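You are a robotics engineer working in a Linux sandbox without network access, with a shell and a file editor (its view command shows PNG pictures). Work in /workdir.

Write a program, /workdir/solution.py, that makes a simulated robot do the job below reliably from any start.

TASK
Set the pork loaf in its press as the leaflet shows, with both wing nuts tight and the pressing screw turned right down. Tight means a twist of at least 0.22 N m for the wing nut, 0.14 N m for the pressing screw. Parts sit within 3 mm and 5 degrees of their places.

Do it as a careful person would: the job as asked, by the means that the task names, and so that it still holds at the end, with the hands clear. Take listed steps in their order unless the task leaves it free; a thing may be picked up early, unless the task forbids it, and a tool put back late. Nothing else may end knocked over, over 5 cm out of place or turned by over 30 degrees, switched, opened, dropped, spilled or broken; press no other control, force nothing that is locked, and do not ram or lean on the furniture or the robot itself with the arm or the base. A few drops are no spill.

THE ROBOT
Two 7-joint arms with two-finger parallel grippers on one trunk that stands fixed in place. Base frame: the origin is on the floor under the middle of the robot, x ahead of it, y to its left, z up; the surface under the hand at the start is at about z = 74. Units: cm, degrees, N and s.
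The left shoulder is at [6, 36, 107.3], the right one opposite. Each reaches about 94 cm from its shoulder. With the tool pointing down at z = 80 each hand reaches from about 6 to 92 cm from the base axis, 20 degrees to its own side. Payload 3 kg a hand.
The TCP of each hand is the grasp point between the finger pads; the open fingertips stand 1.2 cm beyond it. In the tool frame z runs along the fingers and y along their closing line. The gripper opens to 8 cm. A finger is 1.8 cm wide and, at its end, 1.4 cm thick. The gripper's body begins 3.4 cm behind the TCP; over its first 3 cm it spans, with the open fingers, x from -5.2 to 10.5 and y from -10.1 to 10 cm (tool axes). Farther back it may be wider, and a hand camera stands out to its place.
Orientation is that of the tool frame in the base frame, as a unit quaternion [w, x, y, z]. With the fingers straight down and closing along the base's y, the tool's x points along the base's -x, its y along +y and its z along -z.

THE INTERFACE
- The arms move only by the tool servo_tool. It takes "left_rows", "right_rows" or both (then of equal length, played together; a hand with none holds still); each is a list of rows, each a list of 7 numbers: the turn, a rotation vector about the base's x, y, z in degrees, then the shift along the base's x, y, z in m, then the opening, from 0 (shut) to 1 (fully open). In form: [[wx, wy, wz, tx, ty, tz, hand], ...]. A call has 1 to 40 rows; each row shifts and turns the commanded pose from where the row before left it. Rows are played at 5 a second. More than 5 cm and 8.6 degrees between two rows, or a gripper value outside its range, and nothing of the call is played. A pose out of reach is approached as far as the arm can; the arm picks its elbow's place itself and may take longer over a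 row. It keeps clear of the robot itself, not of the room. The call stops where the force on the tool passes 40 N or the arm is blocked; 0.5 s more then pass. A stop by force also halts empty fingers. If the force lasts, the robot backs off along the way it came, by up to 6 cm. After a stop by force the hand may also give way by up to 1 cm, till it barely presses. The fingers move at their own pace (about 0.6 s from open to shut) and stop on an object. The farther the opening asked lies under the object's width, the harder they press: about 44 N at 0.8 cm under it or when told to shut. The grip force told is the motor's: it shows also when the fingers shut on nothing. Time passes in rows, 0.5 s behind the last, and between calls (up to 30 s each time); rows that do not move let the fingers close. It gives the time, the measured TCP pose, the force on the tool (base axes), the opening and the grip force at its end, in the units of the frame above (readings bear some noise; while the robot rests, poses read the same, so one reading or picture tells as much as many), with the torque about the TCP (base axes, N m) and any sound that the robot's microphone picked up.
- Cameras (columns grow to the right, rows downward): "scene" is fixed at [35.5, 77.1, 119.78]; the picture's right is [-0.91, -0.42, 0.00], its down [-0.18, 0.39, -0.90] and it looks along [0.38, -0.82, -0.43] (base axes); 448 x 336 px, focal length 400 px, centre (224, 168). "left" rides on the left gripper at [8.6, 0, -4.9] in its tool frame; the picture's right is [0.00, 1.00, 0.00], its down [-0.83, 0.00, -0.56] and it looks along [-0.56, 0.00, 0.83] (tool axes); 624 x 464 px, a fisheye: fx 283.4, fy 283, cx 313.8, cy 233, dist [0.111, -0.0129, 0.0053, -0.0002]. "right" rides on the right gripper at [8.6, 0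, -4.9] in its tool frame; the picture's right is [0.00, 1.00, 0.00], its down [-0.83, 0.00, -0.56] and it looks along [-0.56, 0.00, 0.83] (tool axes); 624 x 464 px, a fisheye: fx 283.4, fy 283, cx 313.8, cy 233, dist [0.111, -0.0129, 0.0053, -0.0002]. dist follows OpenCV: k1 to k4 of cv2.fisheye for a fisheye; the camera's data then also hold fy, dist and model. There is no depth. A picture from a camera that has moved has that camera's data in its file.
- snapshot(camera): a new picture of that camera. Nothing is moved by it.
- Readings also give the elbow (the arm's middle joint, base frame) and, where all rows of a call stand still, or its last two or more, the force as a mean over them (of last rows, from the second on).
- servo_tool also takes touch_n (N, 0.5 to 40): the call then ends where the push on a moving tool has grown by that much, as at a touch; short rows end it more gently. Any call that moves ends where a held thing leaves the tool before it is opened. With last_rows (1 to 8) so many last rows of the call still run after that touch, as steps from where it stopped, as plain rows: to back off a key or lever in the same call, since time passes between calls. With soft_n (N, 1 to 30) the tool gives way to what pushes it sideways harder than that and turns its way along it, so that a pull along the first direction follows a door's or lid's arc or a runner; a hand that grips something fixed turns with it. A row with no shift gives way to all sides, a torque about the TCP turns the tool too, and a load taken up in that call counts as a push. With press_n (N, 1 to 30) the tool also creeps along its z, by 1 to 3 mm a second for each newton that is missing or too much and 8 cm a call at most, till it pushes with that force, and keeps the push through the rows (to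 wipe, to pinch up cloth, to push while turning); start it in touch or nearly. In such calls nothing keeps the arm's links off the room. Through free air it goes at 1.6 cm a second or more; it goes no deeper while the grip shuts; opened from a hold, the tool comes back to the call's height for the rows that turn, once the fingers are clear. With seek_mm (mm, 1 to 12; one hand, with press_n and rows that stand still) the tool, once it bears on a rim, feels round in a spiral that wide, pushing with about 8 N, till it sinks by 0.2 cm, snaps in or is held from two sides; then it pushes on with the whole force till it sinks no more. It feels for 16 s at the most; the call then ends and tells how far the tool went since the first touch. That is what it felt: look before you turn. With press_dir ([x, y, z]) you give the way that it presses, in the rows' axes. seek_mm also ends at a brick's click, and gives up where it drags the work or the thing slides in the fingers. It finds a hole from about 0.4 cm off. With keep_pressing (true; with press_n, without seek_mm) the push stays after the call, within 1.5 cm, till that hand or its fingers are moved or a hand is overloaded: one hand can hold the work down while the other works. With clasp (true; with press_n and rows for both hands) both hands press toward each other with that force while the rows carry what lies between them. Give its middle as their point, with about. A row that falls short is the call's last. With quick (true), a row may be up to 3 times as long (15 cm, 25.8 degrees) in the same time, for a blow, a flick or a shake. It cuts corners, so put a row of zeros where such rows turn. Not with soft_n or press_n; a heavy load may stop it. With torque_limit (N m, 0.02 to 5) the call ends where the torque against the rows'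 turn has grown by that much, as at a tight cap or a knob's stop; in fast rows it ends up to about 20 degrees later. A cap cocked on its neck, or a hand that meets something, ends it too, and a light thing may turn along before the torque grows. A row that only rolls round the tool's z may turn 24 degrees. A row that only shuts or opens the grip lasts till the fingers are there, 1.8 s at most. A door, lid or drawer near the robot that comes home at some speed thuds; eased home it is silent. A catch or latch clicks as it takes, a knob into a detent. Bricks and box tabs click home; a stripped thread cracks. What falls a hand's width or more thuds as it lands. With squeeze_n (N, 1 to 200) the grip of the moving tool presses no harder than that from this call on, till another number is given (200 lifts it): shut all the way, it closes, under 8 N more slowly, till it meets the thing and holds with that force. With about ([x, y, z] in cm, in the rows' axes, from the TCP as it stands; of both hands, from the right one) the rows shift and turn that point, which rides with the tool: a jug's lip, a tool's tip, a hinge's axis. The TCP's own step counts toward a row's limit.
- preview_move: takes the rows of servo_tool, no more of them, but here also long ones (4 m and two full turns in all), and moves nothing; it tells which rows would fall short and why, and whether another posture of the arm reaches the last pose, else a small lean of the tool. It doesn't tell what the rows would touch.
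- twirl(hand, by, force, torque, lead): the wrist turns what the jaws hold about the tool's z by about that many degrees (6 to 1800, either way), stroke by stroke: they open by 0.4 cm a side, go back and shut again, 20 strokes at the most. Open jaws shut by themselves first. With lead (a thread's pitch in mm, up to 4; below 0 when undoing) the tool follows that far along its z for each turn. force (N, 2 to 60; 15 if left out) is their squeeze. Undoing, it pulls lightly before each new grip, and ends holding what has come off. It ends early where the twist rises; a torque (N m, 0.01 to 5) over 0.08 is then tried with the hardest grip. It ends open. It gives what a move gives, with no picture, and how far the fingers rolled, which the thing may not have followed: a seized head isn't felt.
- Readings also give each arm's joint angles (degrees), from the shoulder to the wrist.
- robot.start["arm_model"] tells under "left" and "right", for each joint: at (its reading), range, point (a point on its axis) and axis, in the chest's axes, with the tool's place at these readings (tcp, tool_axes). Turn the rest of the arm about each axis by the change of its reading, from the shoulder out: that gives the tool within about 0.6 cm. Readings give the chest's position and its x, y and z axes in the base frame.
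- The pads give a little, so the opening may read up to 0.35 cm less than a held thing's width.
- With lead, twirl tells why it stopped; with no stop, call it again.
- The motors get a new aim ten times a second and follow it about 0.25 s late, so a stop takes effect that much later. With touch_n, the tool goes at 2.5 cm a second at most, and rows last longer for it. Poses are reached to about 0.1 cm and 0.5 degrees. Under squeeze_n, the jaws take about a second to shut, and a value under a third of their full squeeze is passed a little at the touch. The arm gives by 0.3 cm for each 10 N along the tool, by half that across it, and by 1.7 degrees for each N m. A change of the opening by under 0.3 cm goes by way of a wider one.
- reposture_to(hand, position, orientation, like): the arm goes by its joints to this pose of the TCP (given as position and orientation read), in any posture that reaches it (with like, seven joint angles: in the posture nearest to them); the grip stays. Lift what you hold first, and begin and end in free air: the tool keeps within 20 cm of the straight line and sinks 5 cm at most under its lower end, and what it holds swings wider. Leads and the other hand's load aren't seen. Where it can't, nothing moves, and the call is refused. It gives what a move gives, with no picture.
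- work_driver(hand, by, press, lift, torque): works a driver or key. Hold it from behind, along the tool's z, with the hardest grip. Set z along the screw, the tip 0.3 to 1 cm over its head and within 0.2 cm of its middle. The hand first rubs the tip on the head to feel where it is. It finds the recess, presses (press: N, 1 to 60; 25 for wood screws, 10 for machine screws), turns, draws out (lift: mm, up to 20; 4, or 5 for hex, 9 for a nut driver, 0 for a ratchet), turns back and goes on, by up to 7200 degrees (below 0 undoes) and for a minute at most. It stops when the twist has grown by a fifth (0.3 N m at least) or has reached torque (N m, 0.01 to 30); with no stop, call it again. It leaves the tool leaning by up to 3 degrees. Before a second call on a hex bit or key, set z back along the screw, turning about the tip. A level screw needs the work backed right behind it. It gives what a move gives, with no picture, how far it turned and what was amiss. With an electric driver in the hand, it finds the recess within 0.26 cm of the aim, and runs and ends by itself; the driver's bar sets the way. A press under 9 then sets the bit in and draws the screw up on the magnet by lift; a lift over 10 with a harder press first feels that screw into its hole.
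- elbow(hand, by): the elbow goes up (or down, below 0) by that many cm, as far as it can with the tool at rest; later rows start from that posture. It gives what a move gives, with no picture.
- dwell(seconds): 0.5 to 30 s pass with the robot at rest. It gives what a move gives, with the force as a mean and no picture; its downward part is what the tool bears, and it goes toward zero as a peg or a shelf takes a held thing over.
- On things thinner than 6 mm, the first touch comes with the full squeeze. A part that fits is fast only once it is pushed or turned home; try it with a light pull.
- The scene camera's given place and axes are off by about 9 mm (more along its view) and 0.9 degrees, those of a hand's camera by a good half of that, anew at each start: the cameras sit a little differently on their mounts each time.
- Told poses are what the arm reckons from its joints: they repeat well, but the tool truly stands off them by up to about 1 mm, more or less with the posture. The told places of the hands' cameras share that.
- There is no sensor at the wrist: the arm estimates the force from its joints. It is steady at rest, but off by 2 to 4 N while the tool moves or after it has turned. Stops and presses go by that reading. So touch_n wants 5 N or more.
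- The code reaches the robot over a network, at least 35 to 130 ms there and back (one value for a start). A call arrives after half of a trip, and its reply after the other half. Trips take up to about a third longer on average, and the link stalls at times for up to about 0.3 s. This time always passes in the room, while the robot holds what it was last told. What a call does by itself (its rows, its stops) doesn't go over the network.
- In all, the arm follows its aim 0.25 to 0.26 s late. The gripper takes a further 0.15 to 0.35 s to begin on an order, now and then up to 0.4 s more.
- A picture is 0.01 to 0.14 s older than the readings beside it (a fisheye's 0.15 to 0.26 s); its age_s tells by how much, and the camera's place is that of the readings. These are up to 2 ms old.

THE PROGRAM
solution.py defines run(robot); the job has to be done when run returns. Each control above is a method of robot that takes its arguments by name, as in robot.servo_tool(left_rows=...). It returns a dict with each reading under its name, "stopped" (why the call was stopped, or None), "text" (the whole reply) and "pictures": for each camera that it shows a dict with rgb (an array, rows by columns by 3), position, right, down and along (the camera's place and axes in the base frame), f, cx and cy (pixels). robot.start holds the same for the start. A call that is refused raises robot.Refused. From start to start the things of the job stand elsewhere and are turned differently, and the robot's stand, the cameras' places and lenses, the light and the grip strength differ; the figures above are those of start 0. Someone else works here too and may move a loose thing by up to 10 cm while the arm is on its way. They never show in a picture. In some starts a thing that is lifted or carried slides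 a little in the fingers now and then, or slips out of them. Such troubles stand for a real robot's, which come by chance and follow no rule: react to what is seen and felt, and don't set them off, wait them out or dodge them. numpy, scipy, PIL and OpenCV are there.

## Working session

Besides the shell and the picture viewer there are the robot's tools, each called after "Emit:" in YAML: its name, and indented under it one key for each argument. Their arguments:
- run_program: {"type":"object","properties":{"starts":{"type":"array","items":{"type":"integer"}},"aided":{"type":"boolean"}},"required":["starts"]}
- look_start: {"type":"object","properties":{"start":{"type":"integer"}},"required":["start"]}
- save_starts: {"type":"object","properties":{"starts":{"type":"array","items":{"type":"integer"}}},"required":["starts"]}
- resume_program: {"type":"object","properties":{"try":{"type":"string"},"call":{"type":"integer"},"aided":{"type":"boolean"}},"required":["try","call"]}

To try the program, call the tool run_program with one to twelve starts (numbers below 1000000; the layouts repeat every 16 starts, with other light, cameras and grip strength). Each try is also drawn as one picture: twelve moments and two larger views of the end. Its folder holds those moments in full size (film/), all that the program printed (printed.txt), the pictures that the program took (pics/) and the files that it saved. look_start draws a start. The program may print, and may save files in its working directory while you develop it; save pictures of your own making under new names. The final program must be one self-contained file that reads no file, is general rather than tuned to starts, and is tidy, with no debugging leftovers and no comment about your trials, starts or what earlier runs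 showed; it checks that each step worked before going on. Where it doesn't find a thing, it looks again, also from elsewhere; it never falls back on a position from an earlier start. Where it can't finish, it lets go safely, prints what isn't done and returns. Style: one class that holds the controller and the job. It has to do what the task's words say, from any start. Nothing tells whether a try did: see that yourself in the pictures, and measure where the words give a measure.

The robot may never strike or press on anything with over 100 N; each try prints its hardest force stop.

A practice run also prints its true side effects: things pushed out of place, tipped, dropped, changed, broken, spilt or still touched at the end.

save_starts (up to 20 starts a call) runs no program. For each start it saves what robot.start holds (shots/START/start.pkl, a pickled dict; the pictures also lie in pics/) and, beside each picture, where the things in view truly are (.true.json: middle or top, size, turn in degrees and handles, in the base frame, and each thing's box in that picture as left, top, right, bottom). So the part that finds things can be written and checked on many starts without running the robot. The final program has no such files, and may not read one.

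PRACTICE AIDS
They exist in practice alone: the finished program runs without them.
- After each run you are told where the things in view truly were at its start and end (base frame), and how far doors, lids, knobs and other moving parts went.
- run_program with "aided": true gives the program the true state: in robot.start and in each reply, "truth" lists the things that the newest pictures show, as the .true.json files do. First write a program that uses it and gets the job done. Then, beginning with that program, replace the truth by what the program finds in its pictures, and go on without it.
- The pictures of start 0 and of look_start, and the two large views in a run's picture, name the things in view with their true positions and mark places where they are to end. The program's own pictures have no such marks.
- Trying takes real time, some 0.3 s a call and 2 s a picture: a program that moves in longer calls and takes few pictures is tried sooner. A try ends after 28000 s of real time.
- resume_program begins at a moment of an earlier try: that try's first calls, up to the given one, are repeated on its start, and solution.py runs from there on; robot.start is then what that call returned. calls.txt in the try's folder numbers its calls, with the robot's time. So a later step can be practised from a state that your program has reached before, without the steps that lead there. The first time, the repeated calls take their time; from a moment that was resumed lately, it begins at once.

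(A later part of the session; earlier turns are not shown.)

```bash
cd /workdir && wc -l src/*.py && cat build.sh
```

```text
   33 src/00_head.py
  167 src/10_shapes.py
   89 src/15_parts.py
  178 src/20_vision.py
   59 src/25_calibration.py
  183 src/30_search.py
  173 src/40_arms.py
  202 src/45_plans.py
  535 src/50_job.py
 1619 total
#!/bin/bash
# ./build.sh            -> final solution.py
# ./build.sh debug [RUN STAGE] [experiment.py]  -> with logging; optionally resumed at a stage of a run
cd /workdir; cat src/*.py > solution.py
[ "$1" = debug ] || exit 0
python3 - "$@" <<'P'
import sys,pickle,glob
a=sys.argv[2:]; opt=''; exp=''
if a and a[-1].endswith('.py'): exp=open(a.pop()).read()
if a and a[-1].startswith('stop'): opt+='STOP_AT = %d\n'%int(a.pop()[4:])
if a:
    st=[s for s in pickle.load(open(glob.glob('runs/%s*/log.pkl'%a[0])[0],'rb'))['states'] if s[0]==int(a[1])][0]
    opt+='RESUME = (%d, %r)\n'%(st[1],st[3]); print('resume at call',st[1],st[2])
open('solution.py','a').write(open('dev/debug_tail.py').read().replace('#@@OPTIONS@@',opt)+'\n'+exp)
P
```

```bash
cd /workdir && cat src/50_job.py
```

```text
# ---------------------------------------------------------------- the job

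# The leaflet's steps: the part, what it goes on, its seat there (x, z), and how deep it goes in.
STEPS = [("mould", "foot", 0, PLATE, RING_TOP - PLATE),
         ("loaf", "mould", 0, 0, 9.0),
         ("plunger", "mould", 0, 7.8, 1.2),
         ("tube", "foot", RODS[0], PLATE, ROD_TOP - PLATE),
         ("tube", "foot", RODS[1], PLATE, ROD_TOP - PLATE),
         ("bar", "foot", 0, 13.0, ROD_TOP - 13.0),
         ("nut", "foot", RODS[0], ROD_TOP - 0.7, 0.7),
         ("nut", "foot", RODS[1], ROD_TOP - 0.7, 0.7),
         ("screw", "bar", 0, 0.6, 0.6)]
# Threaded parts: the thread's pitch, the height of their seat above the table, the twist to give.
THREADS = dict(nut=Record(pitch=0.125, seat=14.2, twist=0.4),
               screw=Record(pitch=0.15, seat=14.2 - SHANK, twist=0.3))
# Tool poses of the survey, for the right hand and mirrored for the left: x, |y|, z, yaw, pitch.
SURVEY = [(56, 40, 104, 0, 10), (72, 44, 102, 0, 15), (72, 36, 103, 90, -10),
          (68, 26, 104, 140, 10), (68, 24, 104, 45, 20), (70, 24, 104, -75, 0)]
SURE = 0.42                     # share of a thing's edges that has to be seen


class Trouble(Exception):
    """A step did not work out."""


class PressSetter:
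    """Finds the parts and puts the press together, step by step."""

    def __init__(self, robot):
        self.robot = robot
        self.state = dict(robot.start)
        self.opening = dict.fromkeys(HANDS, 8.0)
        self.mounts, self.tints = {}, {}
        self.table, self.inside = 74.0, None
        names = ["board", "board", "leaflet", "foot", "bar", "loaf", "tube", "tube", "nut", "nut",
                 "screw", "plunger", "mould"]
        self.things = [Record(name=name, frame=None, score=0.0, placed=False) for name in names]
        self.foot = self.named("foot")[0]
        self.fixtures = []
        self.hand = None            # the hand that is at work
        self.held = None            # the part in it, with its pose in the tool frame
        self.surveys = 0
        self.doubts = 0             # looks that found fault since anything last went well

    # ------------------------------------------------------------ moving

    def tool(self, hand=None):
        hand = hand or self.hand
        w, x, y, z = self.state[hand + "_orientation"]
        return pose(self.state[hand + "_position"], Rotation.from_quat([x, y, z, w]).as_matrix())

    def reading(self, name):
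        return self.state[f"{self.hand}_{name}"]

    def play(self, steps, rest=0, **options):
        """Play each hand's turns and shifts; gives why the robot stopped short, or None."""
        count = max(len(own) for own in steps.values()) + rest
        rows = {hand + "_rows": [[*map(float, step), self.opening[hand] / 8]
                                 for step in [*own, *np.zeros((count - len(own), 6))]]
                for hand, own in steps.items()}
        for first in range(0, count, 40):
            self.state = self.robot.servo_tool(
                **{name: own[first:first + 40] for name, own in rows.items()}, **options)
            if self.state["stopped"]:
                return self.state["stopped"]
        return None

    def follow(self, paths, stride, rest=2):
        """Take the hands along paths of tool poses through free air."""
        stopped = self.play({hand: steps_along(path, stride) for hand, path in paths.items()}, rest)
        if stopped:
            raise Trouble(f"the arm was stopped: {stopped}")
        for hand, path in paths.items():
            error = inverse(path[-1]) @ self.tool(hand)
            if np.linalg.norm(error[:3, 3]) > 1 or np.linalg.norm(turn_of(error[:3, :3])) > 4:
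                raise Trouble(f"the {hand} arm did not get where it was sent")

    def move(self, goal, stride=1.5, rest=2):
        self.follow({self.hand: np.array([self.tool(), goal])}, stride, rest)

    def feel(self, goal, force=7.0, stride=0.4):
        """Go straight toward the goal until something is touched; gives the distance left."""
        steps = steps_along(np.array([self.tool(), goal]), stride, 3.0)
        stopped = self.play({self.hand: steps}, touch_n=force)
        if self.held and not self.gripping(self.held.width):
            raise Trouble(f"the {self.held.thing.name} has left the fingers: {stopped}")
        return np.linalg.norm(self.tool()[:3, 3] - goal[:3, 3])

    def open_to(self, width, **options):
        self.opening[self.hand] = min(8.0, width)
        self.play({self.hand: np.zeros((1, 6))}, **options)
        return self.reading("gripper_width")

    def gripping(self, width):
        return abs(self.reading("gripper_width") - width) < 0.5

    def travel(self, goal):
        """Up, over everything on the way, and down to the goal."""
        start, maps = self.tool(), self.maps(self.held and self.held.thing)
        path = route(self.hand, start, goal)
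        points = [palm_points(), finger_points(8.0), finger_points(round(self.opening[self.hand], 1))]
        if self.held:
            points.append(carried(self.held.pose, kinds()[self.held.thing.name].body.points))
        points = np.vstack(points).astype(np.float32)
        heights = maps.widened[-1]
        if np.linalg.norm((goal - start)[:2, 3]) > 10:
            heights = np.maximum(heights, self.table + BOARD + 9)
        lack = np.maximum(2 - headroom(heights, path, points), 1 - arm_headroom(maps, self.hand, path))
        path[:, 2, 3] = (path[:, 2, 3] + lack.clip(0)).max()
        shares = np.linspace(0, 1, 8)[1:]
        up = raised([start] * 7, shares * (path[0, 2, 3] - start[2, 3]))
        down = raised([goal] * 7, shares[::-1] * (path[0, 2, 3] - goal[2, 3]))
        path = within_reach(self.hand, np.concatenate([up, path, down]))
        self.follow({self.hand: np.array([start, *path, goal])}, 3.0 if self.held else 4.0)

    def park(self):
        if self.hand:
            self.travel(tool_pose((45, 41 * SIDE[self.hand], 104)))
        self.hand = None

    def use(self, hand):
        if self.hand != hand:
            self.park()
        self.hand = hand

    def withdraw(self, tool, by):
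        """The pose this far back from a grip: as nearly upward as the flats of the fingers allow."""
        return shifted(tool, by * unit([0, 0, 1] - tool[:3, 1] * tool[2, 1]))

    # ------------------------------------------------------------ looking

    def named(self, name):
        return [thing for thing in self.things if thing.name == name]

    def bodies(self, *without):
        """Shapes and poses of the things whose place is known."""
        return [(kinds()[thing.name].bulk, thing.frame) for thing in self.things + self.fixtures
                if thing.frame is not None and not any(thing is other for other in without)]

    def hiders(self, *without):
        """What may hide a thing from the cameras."""
        return self.bodies(*without, *self.named("board"))

    def maps(self, without=None, foot_frame=None):
        bodies = self.bodies(without, self.foot)
        if without is not self.foot:
            bodies.append((kinds()["foot"].bulk, self.foot.frame if foot_frame is None else foot_frame))
        across = grid(0.5)[self.inside > 0][:, 1]
        return obstacles(bodies, self.table, (across.min() - 1, across.max() + 1))

    def look(self, hand=None):
        hand = hand or self.hand
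        picture = self.robot.snapshot(camera=hand)["pictures"][hand]
        view = make_view(picture, hand, self.tool(hand), self.state[hand + "_gripper_width"])
        if self.mounts:
            correct_view(view, self.mounts[hand])
            paint(view, self.tints[hand])
        return view

    def sweep(self):
        """Pictures of the table from all round, each time from somewhat different places."""
        back, turn = [(0, 0), (4, -22), (2, 18)][self.surveys % 3]
        self.surveys += 1
        self.park()

        def go(**stations):
            goals = {hand: tool_pose((x - back, y * SIDE[hand], z), -SIDE[hand] * yaw, pitch)
                     for hand, (x, y, z, yaw, pitch) in stations.items()}
            self.follow({hand: route(hand, self.tool(hand), goal) for hand, goal in goals.items()}, 4.5)

        views, middle, aside = [], (66, 5, 105, turn, 10), (45 + back, 41, 104, 0, 0)
        self.opening = dict.fromkeys(HANDS, 8.0)
        for x, y, z, yaw, pitch in SURVEY:
            go(**dict.fromkeys(HANDS, (x, y, z, yaw + turn, pitch)))
            views += [self.look(hand) for hand in HANDS]
        for hand, other in (HANDS, HANDS[::-1]):
            go(**{hand: middle, other: aside})
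            views.append(self.look(hand))
            self.hand = hand
        return views

    def calibrate(self, views):
        self.mounts = mounting_errors(views)
        for view in views:
            correct_view(view, self.mounts[view.hand])
        for hand in HANDS:
            self.tints[hand] = table_tint([view for view in views if view.hand == hand], self.table)
        for view in views:
            paint(view, self.tints[view.hand])
        self.inside = table_top(views, self.table)

    def settled(self, name, frame):
        """A fitted pose, made exactly upright and put on its support where it nearly is."""
        frame = max(twins(name, frame), key=lambda twin: (round(twin[2, 2], 2), twin[:3, 0] @ frame[:3, 0]))
        lean = angle_between(frame[:3, 2], [0, 0, 1])
        if lean > (1.5 if name == "bar" else 6):
            return frame
        middle = kinds()[name].body.middle
        rotation = swing(frame[:3, 2], [0, 0, 1]) @ frame[:3, :3]
        frame = pose(carried(frame, middle) - rotation @ middle, rotation)
        for level in (self.table, self.table + BOARD):
            if abs(frame[2, 3] - level) < 0.25:
                frame[2, 3] = level
        return frame

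    def update(self, thing, frame):
        """Note a thing's new pose; what is on the press goes with its foot."""
        frame = self.settled(thing.name, frame)
        if thing is self.foot:
            frame[2, 3] = self.table
            for part in self.things:
                if part.placed:
                    part.frame = frame @ inverse(thing.frame) @ part.frame
        thing.frame = frame

    def find(self, thing, views, widely):
        """Search the views for a thing, clear of the other things or else also on the foot."""
        boards = [board for board in self.named("board") if board.frame is not None]
        others = self.hiders(thing, widely and self.foot)
        ground = height_map([(kinds()["board"].bulk, board.frame) for board in boards], self.table, 0.5)
        taken = height_map(others, self.table, 0.5) > self.table
        if thing.name == "board":
            taken = ndimage.binary_dilation(ground > self.table, iterations=15)
        allowed = (self.inside > 0) & ~ndimage.binary_dilation(taken, iterations=1)
        found = search(kinds()[thing.name], views, np.minimum(ground, self.table + BOARD), allowed, others)
        if found and found.score > (0.36 if widely else SURE):
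            thing.score = found.score
            return found.frame
        return None

    def mount_rack(self, views):
        """Find which board carries the rack, and which way round."""
        frames = [twin for board in self.named("board") if board.frame is not None
                  for twin in twins("board", board.frame)]
        scores = [fit(kinds()["rack"].body, frame, views, leeway([0.1] * 3, [0.1] * 3)).score
                  for frame in frames]
        self.fixtures = [thing for thing in self.fixtures if thing.name != "rack"]
        if frames:
            self.fixtures.append(Record(name="rack", frame=frames[np.argmax(scores)]))

    def survey(self):
        """Look the whole table over, again from elsewhere while something is missing."""
        for attempt in range(3):
            views, first = self.sweep(), not self.mounts
            if first:
                self.calibrate(views)
            lost = []
            for thing in self.things:
                if thing.frame is None:
                    lost.append(thing)
                elif not thing.placed:
                    body = kinds()[thing.name].body
                    near = nearest_views(views, carried(thing.frame, body.middle * [1, 1, 0.3]), 7)
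                    found = fit(body, thing.frame, near, leeway([0.2] * 3, [2] * 3), self.hiders(thing))
                    if found.score > max(SURE, 0.8 * thing.score):
                        self.update(thing, found.frame)
                    else:
                        lost.append(thing)
            for thing in lost:
                if thing is not self.foot:
                    thing.frame = None
            for thing in lost:
                frame = self.find(thing, views, attempt > 0)
                if frame is not None:
                    if first and thing is self.foot:
                        self.level_table(frame)
                    self.update(thing, frame)
            self.mount_rack(views)
            missing = [thing.name for thing in self.things if thing.frame is None]
            if not missing:
                return
            print("not found yet:", ", ".join(missing))
        if self.foot.frame is None:
            raise Trouble("the press foot is nowhere to be seen")

    def level_table(self, foot_frame):
        """Take the table's height from the large things that lie flat on it."""
        flat = [thing for thing in self.things if thing.frame is not None]
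        boards = [thing.frame[2, 3] for thing in flat if thing.name == "board"]
        self.table = float(np.mean([foot_frame[2, 3]] * 2 + boards))
        for thing in flat:
            thing.frame[2, 3] = self.table

    def fit_in(self, view, thing, spread, pivot=None):
        """Fit a thing to one close view, with the held part and the other things in the way."""
        others = self.hiders(thing, self.held and self.held.thing)
        if self.held:
            others.append((kinds()[self.held.thing.name].bulk, view.tool @ self.held.pose))
        return fit(kinds()[thing.name].body, thing.frame, [view], spread, others, pivot)

    def confirm(self, thing):
        """Check from close by that a thing and its neighbours are as known; gives its fine pose."""
        view, enough = self.look(), max(0.12, SURE - 0.04 - 0.15 * self.doubts)
        found = self.fit_in(view, thing, leeway([0.3, 0.3, 0.07], [1.5, 1.5, 3]))
        moved = found.score < enough or np.linalg.norm((found.frame - thing.frame)[:3, 3]) > 0.9
        for other in self.things:
            if (other.name in SLIDE and other is not thing and not other.placed and not self.doubts
                    and other.frame is not None
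                    and np.linalg.norm((other.frame - thing.frame)[:2, 3]) < 16
                    and len(outline(kinds()[other.name].body, other.frame, view, self.hiders(other))[0]) > 60):
                moved |= self.fit_in(view, other, leeway([0.25] * 3, [2] * 3)).score < 0.25
        if moved:
            self.doubts += 1
            raise Trouble(f"things near the {thing.name} are not where they were")
        return found.frame

    def measure_hold(self, view):
        """Find how the held part sits in the fingers."""
        held = self.held
        body, frame = kinds()[held.thing.name].body, view.tool @ held.pose
        fits = [fit(body, frame, [view], leeway([slip, 0.05, slip], [skew, 12 * slip, 1], view.tool[:3, :3]),
                    pivot=view.tool[:3, 3])
                for slip, skew in ((0.12, 0.6), (0.5, 12 if held.skew else 1))]
        found = fits[int(fits[1].score > fits[0].score + 0.04)]
        if found.score < 0.3:
            raise Trouble(f"the {held.thing.name} is not seen well in the fingers")
        held.pose = inverse(view.tool) @ found.frame

    # ------------------------------------------------------------ handling parts

    def pick(self, thing, carry):
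        """Look at a part from close by, grip it and lift it off its support."""
        grip, body = carry.grip, kinds()[thing.name].body
        self.use(carry.hand)
        self.opening[self.hand] = min(8.0, grip.opening)
        height = max(3.5, carried(thing.frame, body.corners)[:, 2].max() + 3.5 - carry.tool[2, 3])
        self.travel(self.withdraw(carry.tool, height))
        before = thing.frame
        thing.frame = self.refined(thing, self.confirm(thing))
        tool = thing.frame @ inverse(before) @ carry.tool
        self.move(self.withdraw(tool, height - 1.5), rest=0)
        left = self.feel(tool)
        if left > 0.3:
            raise Trouble(f"the hand met something on its way down to the {thing.name}")
        hold = inverse(self.tool()) @ thing.frame
        width = self.open_to(0)
        if not -0.5 < width - grip.width < (0.6 if grip.skew else 0.3):
            raise Trouble(f"the fingers did not get hold of the {thing.name}")
        hold[1, 3] -= carried(hold, grip.tool[:3, 3])[1]
        self.held = Record(thing=thing, pose=hold, width=width, skew=grip.skew)
        if thing.name == "tube" and thing.frame[2, 2] > 0.9:
            self.fixtures.append(Record(name="peg", frame=thing.frame))
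        self.move(raised(self.tool(), 4), 0.8, rest=0)

    def refined(self, thing, frame):
        """The fitted pose, kept upright if the thing was taken to stand upright."""
        return self.settled(thing.name, frame) if thing.frame[2, 2] > 0.9999 else frame

    def let_go(self, opening, frame):
        """Open the fingers on a part that is to stay in this pose, and draw the hand clear of it."""
        thing, self.held = self.held.thing, None
        thing.frame = frame
        self.open_to(opening)
        top = carried(frame, kinds()[thing.name].body.corners)[:, 2].max()
        self.move(self.withdraw(self.tool(), max(4, top + 3.5 - self.tool()[2, 3])), 1.0)

    def choose_spot(self, places):
        """The best pose for the held part among these places."""
        maps = self.maps(self.held.thing)
        spots = [best_place(maps, self.hand, place, inverse(self.held.pose), self.held.width)
                 for place in places]
        spot = min(spots, key=lambda spot: spot.cost, default=Record(cost=np.inf))
        if spot.cost == np.inf:
            raise Trouble(f"the {self.held.thing.name} cannot be put there as it is held")
        return spot

    def put_down(self, places):
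        """Put the held part down on the table."""
        spot = self.choose_spot(places)
        self.travel(raised(spot.frame @ inverse(self.held.pose), 3))
        self.measure_hold(self.look())
        tool = raised(spot.frame @ inverse(self.held.pose), spot.rise - 0.2)
        self.move(raised(tool, 1.5), rest=0)
        if self.feel(tool) > 0.8:
            raise Trouble(f"something is in the way of the {self.held.thing.name}")
        self.let_go(spot.opening, spot.frame)

    def aim(self, host, seat, depth):
        """Look at the held part and its host; gives where the part's seat is seen to be."""
        view = self.look()
        self.measure_hold(view)
        mouth = carried(host.frame, seat + [0, 0, depth])
        found = self.fit_in(view, host, leeway([0.2, 0.2, 0.06], [0.3, 0.3, 0.6]), mouth)
        if found.score < 0.3:
            raise Trouble(f"the {host.name} is not seen where it was")
        turn = wrapped(heading(found.frame[:3, 0]) - heading(host.frame[:3, 0]))
        return carried(found.frame, seat + [0, 0, depth]) - [0, 0, depth], about_z(turn)

    def insert(self, host, seat, place):
        """Line the held part up over its seat and lower it in, feeling round if it catches."""
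        name, depth = self.held.thing.name, place.depth
        spot = self.choose_spot([place])
        self.travel(raised(spot.frame @ inverse(self.held.pose), depth + 3))
        point, turn = self.aim(host, seat, depth)

        def tool_at(height, offset=(0, 0)):
            return pose(point + [*offset, height], turn @ spot.frame[:3, :3]) @ inverse(self.held.pose)

        for number in range(9):
            offset = (about_z(137.5 * number) @ [0.07 * np.sqrt(max(0, number - 1)), 0, 0])[:2]
            self.move(tool_at(depth + 0.9, offset), 1.0)
            point, turn = self.aim(host, seat, depth)
            self.move(tool_at(depth + 0.35, offset), 0.3, rest=0)
            rise = best_place(self.maps(self.held.thing), self.hand,
                              make_place(pose(point, turn @ spot.frame[:3, :3])[None], 0, place.slide),
                              inverse(self.held.pose), self.held.width)
            rise = rise.rise if rise.cost < np.inf else spot.rise
            self.feel(tool_at(max(depth - 0.8, -0.3), offset), stride=0.15)
            height = (self.tool() @ self.held.pose)[2, 3] - point[2]
            if height < depth - min(0.45, depth / 2):
                if depth > 1:
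                    self.feel(raised(self.tool(), (rise or -0.25) - height), 10.0, 0.5)
                    height = (self.tool() @ self.held.pose)[2, 3] - point[2]
                if height < rise + (0.3 if name in THREADS or not place.slide else 1.5):
                    return Record(frame=pose(point, turn @ spot.frame[:3, :3]), opening=spot.opening)
            self.move(raised(self.tool(), depth + 0.9 - height), 0.6, rest=0)
        raise Trouble(f"the {name} does not go in")

    def check_seated(self, thing, host, seat):
        """Look whether a part that was let go sits on its seat."""
        view = self.look()
        found = self.fit_in(view, thing, leeway([0.15, 0.15, 0.15], [1.5, 1.5, 2]))
        under = self.fit_in(view, host, leeway([0.15, 0.15, 0.06], [0.3, 0.3, 0.6]))
        error = found.frame[:3, 3] - carried(under.frame, seat)
        lean = angle_between(found.frame[:3, 2], [0, 0, 1])
        if found.score < 0.25 or np.linalg.norm(error[:2]) > 0.4 or abs(error[2]) > 0.45 or lean > 5:
            raise Trouble(f"the {thing.name} does not sit where it should")

    def install(self, name, host, x, z, depth):
        """Bring a part to its seat, by way of stopovers where one grip cannot do it."""
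        host, seat = self.named(host)[0], np.array([x, 0, z])
        for _ in range(4):
            loose = [thing for thing in self.named(name) if not thing.placed and thing.frame is not None]
            goal = host.frame @ pose(seat)
            place = make_place(spun(goal, 180 if name == "bar" else 10), depth, SLIDE[name], True)
            plans = [(plan_carry(self.maps(thing), self.inside, name, thing.frame, place), thing)
                     for thing in loose]
            plans = [(carry, thing) for carry, thing in plans if carry]
            if not plans:
                raise Trouble(f"no {name} is seen that a hand can take")
            carry, thing = min(plans, key=lambda plan: (not plan[0].place.final, plan[0].cost))
            self.pick(thing, carry)
            if carry.grip.skew:
                self.measure_hold(self.look())
            if not carry.place.final:
                self.put_down([carry.place])
                continue
            spot = self.insert(host, seat, place)
            if name in THREADS:
                spot.frame = self.start_thread()
            self.let_go(spot.opening, spot.frame)
            self.check_seated(thing, host, seat)
            thing.placed = True
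            return thing
        raise Trouble(f"the {name} could not be brought into a good grip")

    def slide_foot(self):
        """Slide the foot by its ring to where both arms can work on it, if that is worth while."""
        parts = [thing for thing in self.things if thing.name in SLIDE and thing.frame is not None]
        drag = plan_drag(self.maps, self.inside, self.foot, parts)
        if drag:
            self.use(drag.hand)
            self.opening[self.hand] = 8.0
            self.travel(raised(self.foot.frame @ drag.hold, ROD_TOP + 1))
            self.update(self.foot, self.confirm(self.foot))
            tool = self.foot.frame @ drag.hold
            self.move(raised(tool, ROD_TOP), rest=0)
            self.feel(raised(tool, 1.5), 10.0, 0.5)
            self.move(raised(tool, 1.2))
            if self.feel(raised(tool, -0.4), stride=0.15) > 0.75:
                raise Trouble("the hand met something on its way down to the foot's ring")
            self.move(raised(self.tool(), 0.1), rest=0)
            if abs(self.open_to(0) - 6.7) > 0.35:
                raise Trouble("the fingers did not get hold of the foot's ring")
            hold = inverse(self.foot.frame) @ self.tool()
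            path = slid(self.foot.frame, np.outer(np.linspace(0, 1, 12), drag.move)) @ hold
            stopped = self.play({self.hand: steps_along(path, 0.6, 3.0)}, rest=2)
            self.update(self.foot, self.tool() @ inverse(hold))
            self.open_to(8.0)
            self.move(raised(self.tool(), ROD_TOP + 1), 2.0)
            if stopped:
                raise Trouble(f"the foot did not slide: {stopped}")
            self.update(self.foot, self.confirm(self.foot))
        if shortfall(self.foot.frame[None])[0] > 200:
            raise Trouble("the foot stands too far away to turn the nuts")

    # ------------------------------------------------------------ threads

    def start_thread(self):
        return self.tool() @ self.held.pose

    def turn_home(self, thing):
        raise NotImplementedError

    # ------------------------------------------------------------ the whole job

    def clear_hand(self):
        """Put down what the hand still holds, and get the hand clear."""
        if self.held and self.reading("gripper_width") > 0.6:
            self.move(raised(self.tool(), 1))
            self.measure_hold(self.look())
            self.put_down(stopovers(self.maps(self.held.thing), self.inside, self.held.thing.name))
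        elif self.hand:
            self.held = None
            self.open_to(max(self.opening[self.hand], self.reading("gripper_width") + 1.2))
            self.move(self.withdraw(self.tool(), 4), 1.0)

    def persist(self, action, *arguments):
        """Do a step; after trouble, clear the hand, look the table over and try again."""
        for attempt in range(5):
            try:
                if attempt:
                    self.clear_hand()
                    self.survey()
                result = action(*arguments)
                self.doubts = 0
                return result
            except (Trouble, self.robot.Refused) as trouble:
                print("trouble:", trouble)
        raise Trouble("it went wrong too often")

    def run(self):
        self.persist(self.survey)
        self.persist(self.slide_foot)
        for step in STEPS:
            thing = self.persist(self.install, *step)
            if thing.name in THREADS:
                self.persist(self.turn_home, thing)
        self.park()


def run(robot):
    PressSetter(robot).run()
```

```bash
cd /workdir && head -150 runs/007_start9/printed.txt
```

```text
[0 t0] == stage 1 survey
[22 t26] survey 33s table 74.08 boa[71.9 26.1 74.7] boa[ 69.3 -34.4  74.7] lea[102.2  -3.4  87.3] foo[74.4 -3.1 82.1] bar[ 70.7 -46.9  76.1]T3 loa[72.  36.  78.8] tub[78.3 15.9 80.9] tub[66.3 15.4 80.9] nut[ 60.6 -43.5  76. ] nut[ 66.6 -27.3  76. ] scr[ 57.2 -21.1  77.9] plu[56.8 17.3 75.6] mou[61.5 -4.  78.6] rac[ 69.9 -33.6  76.2]
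[22 t26] == stage 2 slide_foot
      fit#0 v14 foot 0.71 d[ 0.01  0.14 -0.14] r[ 0.1 -0.   0.2]
      fit#1 v14 mould 0.88 d[0.02 0.06 0.13] r[ 0.   0.1 -0.2]
[26 t67]    play {'touch_n': 10.0} r p[74.38 -2.94 77.94] F[-0.2  1.  -0.8] Tz0.23 w8.00  
[28 t71]    play {'touch_n': 7.0} r p[74.42 -2.95 76.42] F[ 0.1 -0.2 -1.1] Tz-0.07 w8.00 stopped in row 12 (right hand): the force on the tool changed by as much as was asked; the commanded pose now  
      fit#2 v15 foot 0.71 d[ 0.02  0.19 -0.13] r[ 0.1  0.1 -3.8]
      fit#3 v15 mould 0.79 d[0.04 0.11 0.1 ] r[ 0.4 -0.3  0.1]
[34 t81] == stage 3 install mould
[34 t81]  pick mould left cost 0.0 lean 0 grip [0.  0.  7.3] 5.76 skew 0 final True
      fit#4 v16 mould 0.82 d[0.07 0.02 0.  ] r[-0.1 -0.  -0.4]
[39 t93]    play {'touch_n': 7.0} l p[61.42 -3.97 81.28] F[ 0.  -0.9 -0.1] Tz-0.05 w7.30  
[41 t97]  picked l p[61.46 -3.96 85.3 ] F[-0.1 -1.2 -4.1] Tz-0.23 w5.78
      fit#5 v17 mould 0.75 d[-0.03 -0.03 -0.01] r[-0.  -0.   0.1]
      fit#6 v17 mould 0.75 d[-0.03 -0.03 -0.01] r[-0. -0.  0.]
      fit#7 v17 foot 0.60 d[ 0.13 -0.1  -0.08] r[ 0.1 -0.3  0.1]
[43 t102]    aim [70.81 -2.02 75.01] hold [0.03 0.   7.21] part [-0.15  0.07  3.68] lean 0.2
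      fit#8 v18 mould 0.78 d[ 0.01  0.03 -0.01] r[ 0.1 -0.   0.1]
      fit#9 v18 mould 0.78 d[ 0.01  0.03 -0.01] r[ 0.1 -0.   0.1]
      fit#10 v18 foot 0.62 d[ 0.17 -0.05 -0.12] r[-0.  -0.6  0. ]
[45 t104]    aim [70.85 -1.97 74.96] hold [0.01 0.02 7.22] part [-0.05  0.03  1.57] lean 0.2
[47 t108]    play {'touch_n': 7.0} l p[70.84 -1.98 82.49] F[-1.1 -0.1 -0.9] Tz0.03 w5.78 stopped in row 8 (left hand): the force on the tool changed by as much as was asked; the commanded pose now li 
      fit#11 v19 mould 0.73 d[-0.01  0.02 -0.03] r[0.2 0.1 0.2]
      fit#12 v19 mould 0.73 d[-0.01  0.03 -0.03] r[0.2 0.1 0.2]
      fit#13 v19 foot 0.60 d[ 0.16 -0.03 -0.09] r[ 0.  -0.5 -0. ]
[50 t110]    aim [70.83 -1.96 74.99] hold [0.   0.05 7.25] part [0.02 0.01 1.34] lean 0.3
[52 t114]    play {'touch_n': 7.0} l p[70.82 -1.99 82.51] F[-1.6 -0.3 -0.1] Tz0.00 w5.78 stopped in row 8 (left hand): the force on the tool changed by as much as was asked; the commanded pose now li 
      fit#14 v20 mould 0.75 d[-0.06 -0.09  0.3 ] r[-0.2 -0.   0.3]
      fit#15 v20 foot 0.64 d[ 0.14 -0.06 -0.04] r[ 0.  -0.1  0. ]
[55 t117] == stage 4 install loaf
[55 t117]  pick loaf left cost 1.3 lean 0 grip [0. 0. 7.] 4.76 skew 0 final True
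      fit#16 v21 loaf 0.76 d[ 0.3  -0.28 -0.04] r[-3.1 -1.7 -0.1]
[59 t125]    play {'touch_n': 7.0} l p[72.12 35.93 81.86] F[ 1.   0.6 -0.6] Tz0.05 w6.27  
[61 t128]  picked l p[72.11 35.96 85.86] F[ 1.2  1.3 -4.1] Tz-0.17 w4.74
[62 t131]    play {} l p[71.73 20.91 99.12] F[ 2.7  1.8 -0.1] Tz-0.10 w0.00 stopped in row 12 (left hand): the held thing left the tool; the commanded pose is now the measured one {'heard': 'thud'}
trouble: the arm was stopped: stopped in row 12 (left hand): the held thing left the tool; the commanded pose is now the measured one
[87 t164] survey 5s table 74.08 boa[71.9 26.1 74.7] boa[ 69.3 -34.3  74.7] lea[102.2  -3.4  87.3] foo[70.7 -2.1 82.1] bar[ 70.6 -47.   76.1]T2 loa[71.5 32.8 78.8] tub[78.3 15.9 80.9] tub[66.3 15.4 80.9] nut[ 60.6 -43.6  76. ] nut[ 66.6 -27.3  76. ] scr[ 57.2 -21.1  77.9] plu[56.7 17.3 75.6] rac[ 69.9 -33.6  76.2]
[87 t164]  pick loaf left cost 1.3 lean 0 grip [0. 0. 7.] 4.76 skew 0 final True
      fit#17 v36 loaf 0.75 d[ 0.29 -0.29 -0.05] r[-3.  -1.5 -0.3]
[92 t178]    play {'touch_n': 7.0} l p[71.79 32.81 81.82] F[ 0.2  1.3 -1.3] Tz-0.14 w6.30  
[94 t182]  picked l p[71.72 32.79 85.82] F[ 0.5  0.5 -5.3] Tz-0.25 w4.74
      fit#18 v37 loaf 0.67 d[-0.22  0.26  0.12] r[1.6 1.3 0. ]
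      fit#19 v37 loaf 0.67 d[-0.24  0.29  0.12] r[ 2.2  1.7 -0. ]
      fit#20 v37 mould 0.78 d[-0.02  0.03  0.13] r[ 0.   0.1 -0. ]
[96 t187]    aim [70.84 -2.07 75.12] hold [0.32 0.02 6.82] part [-0.09  0.29 12.  ] lean 1.9
      fit#21 v38 loaf 0.70 d[ 0.01  0.02 -0.01] r[-0.1  0.1  0. ]
      fit#22 v38 loaf 0.72 d[ 0.02 -0.    0.02] r[-1.6 -1.1 -0. ]
      fit#23 v38 mould 0.81 d[-0.    0.08  0.16] r[ 0.1  0.1 -0. ]
[98 t188]    aim [70.87 -2.04 75.15] hold [0.34 0.04 6.83] part [-0.07 -0.03  9.9 ] lean 0.3
[100 t192]    play {'touch_n': 7.0} l p[70.88 -2.17 90.27] F[-1.7 -0.9 -2.5] Tz-0.05 w4.74  
[101 t195]    play {'touch_n': 10.0} l p[70.92 -2.18 85.5 ] F[0.1 1.6 3.5] Tz0.09 w4.74  
      fit#24 v39 loaf 0.71 d[ 0.1  -0.09  0.23] r[ 0.2 -0.  -0. ]
      fit#25 v39 mould 0.90 d[ 0.01 -0.01  0.27] r[-0.3 -0.1 -0. ]
[104 t198] == stage 5 install plunger
[104 t198]  pick plunger left cost 0.2 lean 0 grip [0.  0.  2.1] 1.74 skew 0 final True
      fit#26 v40 plunger 0.67 d[ 0.18 -0.02 -0.13] r[-0.4 -1.7  0.2]
[108 t205]    play {'touch_n': 7.0} l p[56.83 17.28 76.17] F[1.2 1.7 0.9] Tz0.06 w3.17  
[110 t208]  picked l p[56.85 17.26 80.11] F[ 0.2  1.9 -2.7] Tz-0.09 w1.73
      fit#27 v41 plunger 0.56 d[-0.03  0.09 -0.07] r[ 1.3  0.6 -0. ]
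      fit#28 v41 plunger 0.57 d[-0.04  0.1  -0.07] r[ 1.7  0.8 -0.1]
      fit#29 v41 mould 0.84 d[0.01 0.03 0.22] r[-0.   0.1  0. ]
[112 t213]    aim [70.87 -2.07 83.01] hold [0.06 0.02 2.16] part [-0.12  0.15  3.92] lean 1.8
      fit#30 v42 plunger 0.56 d[ 0.08 -0.09 -0.09] r[0.6 0.5 0. ]
      fit#31 v42 plunger 0.56 d[ 0.09 -0.1  -0.11] r[0.8 0.7 0. ]
      fit#32 v42 mould 0.77 d[0.   0.05 0.22] r[ 0.1  0.1 -0. ]
[114 t214]    aim [70.87 -2.06 83.01] hold [-0.05  0.05  2.25] part [ 0.16 -0.11  2.02] lean 0.7
[116 t218]    play {'touch_n': 7.0} l p[70.78 -1.97 85.63] F[-0.7 -0.2 -0.9] Tz-0.05 w1.73  
[117 t218]    play {'touch_n': 10.0} l p[70.78 -2.   85.36] F[-0.4  0.7 -0.5] Tz-0.03 w1.73  
      fit#33 v43 plunger 0.18 d[-0.24  0.02 -0.09] r[-0.3  0.4  0.1]
      fit#34 v43 mould 0.30 d[-0.14  0.32 -0.  ] r[ 0.1 -0.2 -0. ]
trouble: the plunger does not sit where it should
not found yet: plunger
not found yet: plunger
not found yet: plunger
[191 t327] survey 22s table 74.08 boa[71.9 26.  74.7] boa[ 69.3 -34.4  74.7] lea[102.2  -3.4  87.3] foo[70.7 -2.1 82.1] bar[ 70.7 -47.   76. ]T2 tub[78.3 15.9 80.9] tub[66.3 15.4 80.9] nut[ 60.6 -43.6  76. ] nut[ 66.6 -27.3  76. ] scr[ 57.2 -21.1  77.9] rac[ 69.9 -33.6  76.2]
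trouble: no plunger is seen that a hand can take
not found yet: plunger
not found yet: plunger
not found yet: plunger
[262 t437] survey 21s table 74.08 boa[71.9 26.1 74.7] boa[ 69.3 -34.4  74.7] lea[102.2  -3.4  87.3] foo[70.7 -2.  82.1] bar[ 70.6 -47.   76. ]T2 tub[78.3 15.9 80.9] tub[66.3 15.5 80.9] nut[ 60.6 -43.6  76. ] nut[ 66.6 -27.3  76. ] scr[ 57.2 -21.1  77.9] rac[ 69.9 -33.6  76.2]
trouble: no plunger is seen that a hand can take
not found yet: plunger
not found yet: plunger
not found yet: plunger
[333 t546] survey 21s table 74.08 boa[71.9 26.  74.7] boa[ 69.3 -34.4  74.7] lea[102.2  -3.4  87.3] foo[70.7 -2.1 82.1] bar[ 70.6 -47.   76.1]T2 tub[78.3 15.9 80.9] tub[66.3 15.4 80.9] nut[ 60.6 -43.6  76. ] nut[ 66.6 -27.3  76. ] scr[ 57.2 -21.1  77.9] rac[ 69.9 -33.6  76.2]
trouble: no plunger is seen that a hand can take
not found yet: plunger
not found yet: plunger
not found yet: plunger
[404 t656] survey 21s table 74.08 boa[71.9 26.  74.7] boa[ 69.3 -34.4  74.7] lea[102.2  -3.4  87.3] foo[70.7 -2.1 82.1] bar[ 70.7 -47.   76. ]T3 tub[78.3 15.9 80.9] tub[66.3 15.4 80.9] nut[ 60.6 -43.6  76. ] nut[ 66.6 -27.3  76. ] scr[ 57.2 -21.1  77.9] rac[ 69.9 -33.7  76.2]
trouble: no plunger is seen that a hand can take
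Traceback (most recent call last):
  File "solution.py", line 1721, in run
    (EXPERIMENT if 'EXPERIMENT' in globals() else Debug.run)(job)
    ~~~~~~~~~~~~~~~~~~~~~~~~~~~~~~~~~~~~~~~~~~~~~~~~~~~~~~~~^^^^^
  File "solution.py", line 1612, in run
    thing = self.persist(self.install, *step)
  File "solution.py", line 1708, in persist
    self.results[self.stage] = r = super().persist(action, *a)
                                   ~~~~~~~~~~~~~~~^^^^^^^^^^^^
  File "solution.py", line 1606, in persist
    raise Trouble("it went wrong too often")
<run_path>.Trouble: it went wrong too often

[404 t656] end, cpu 128
```

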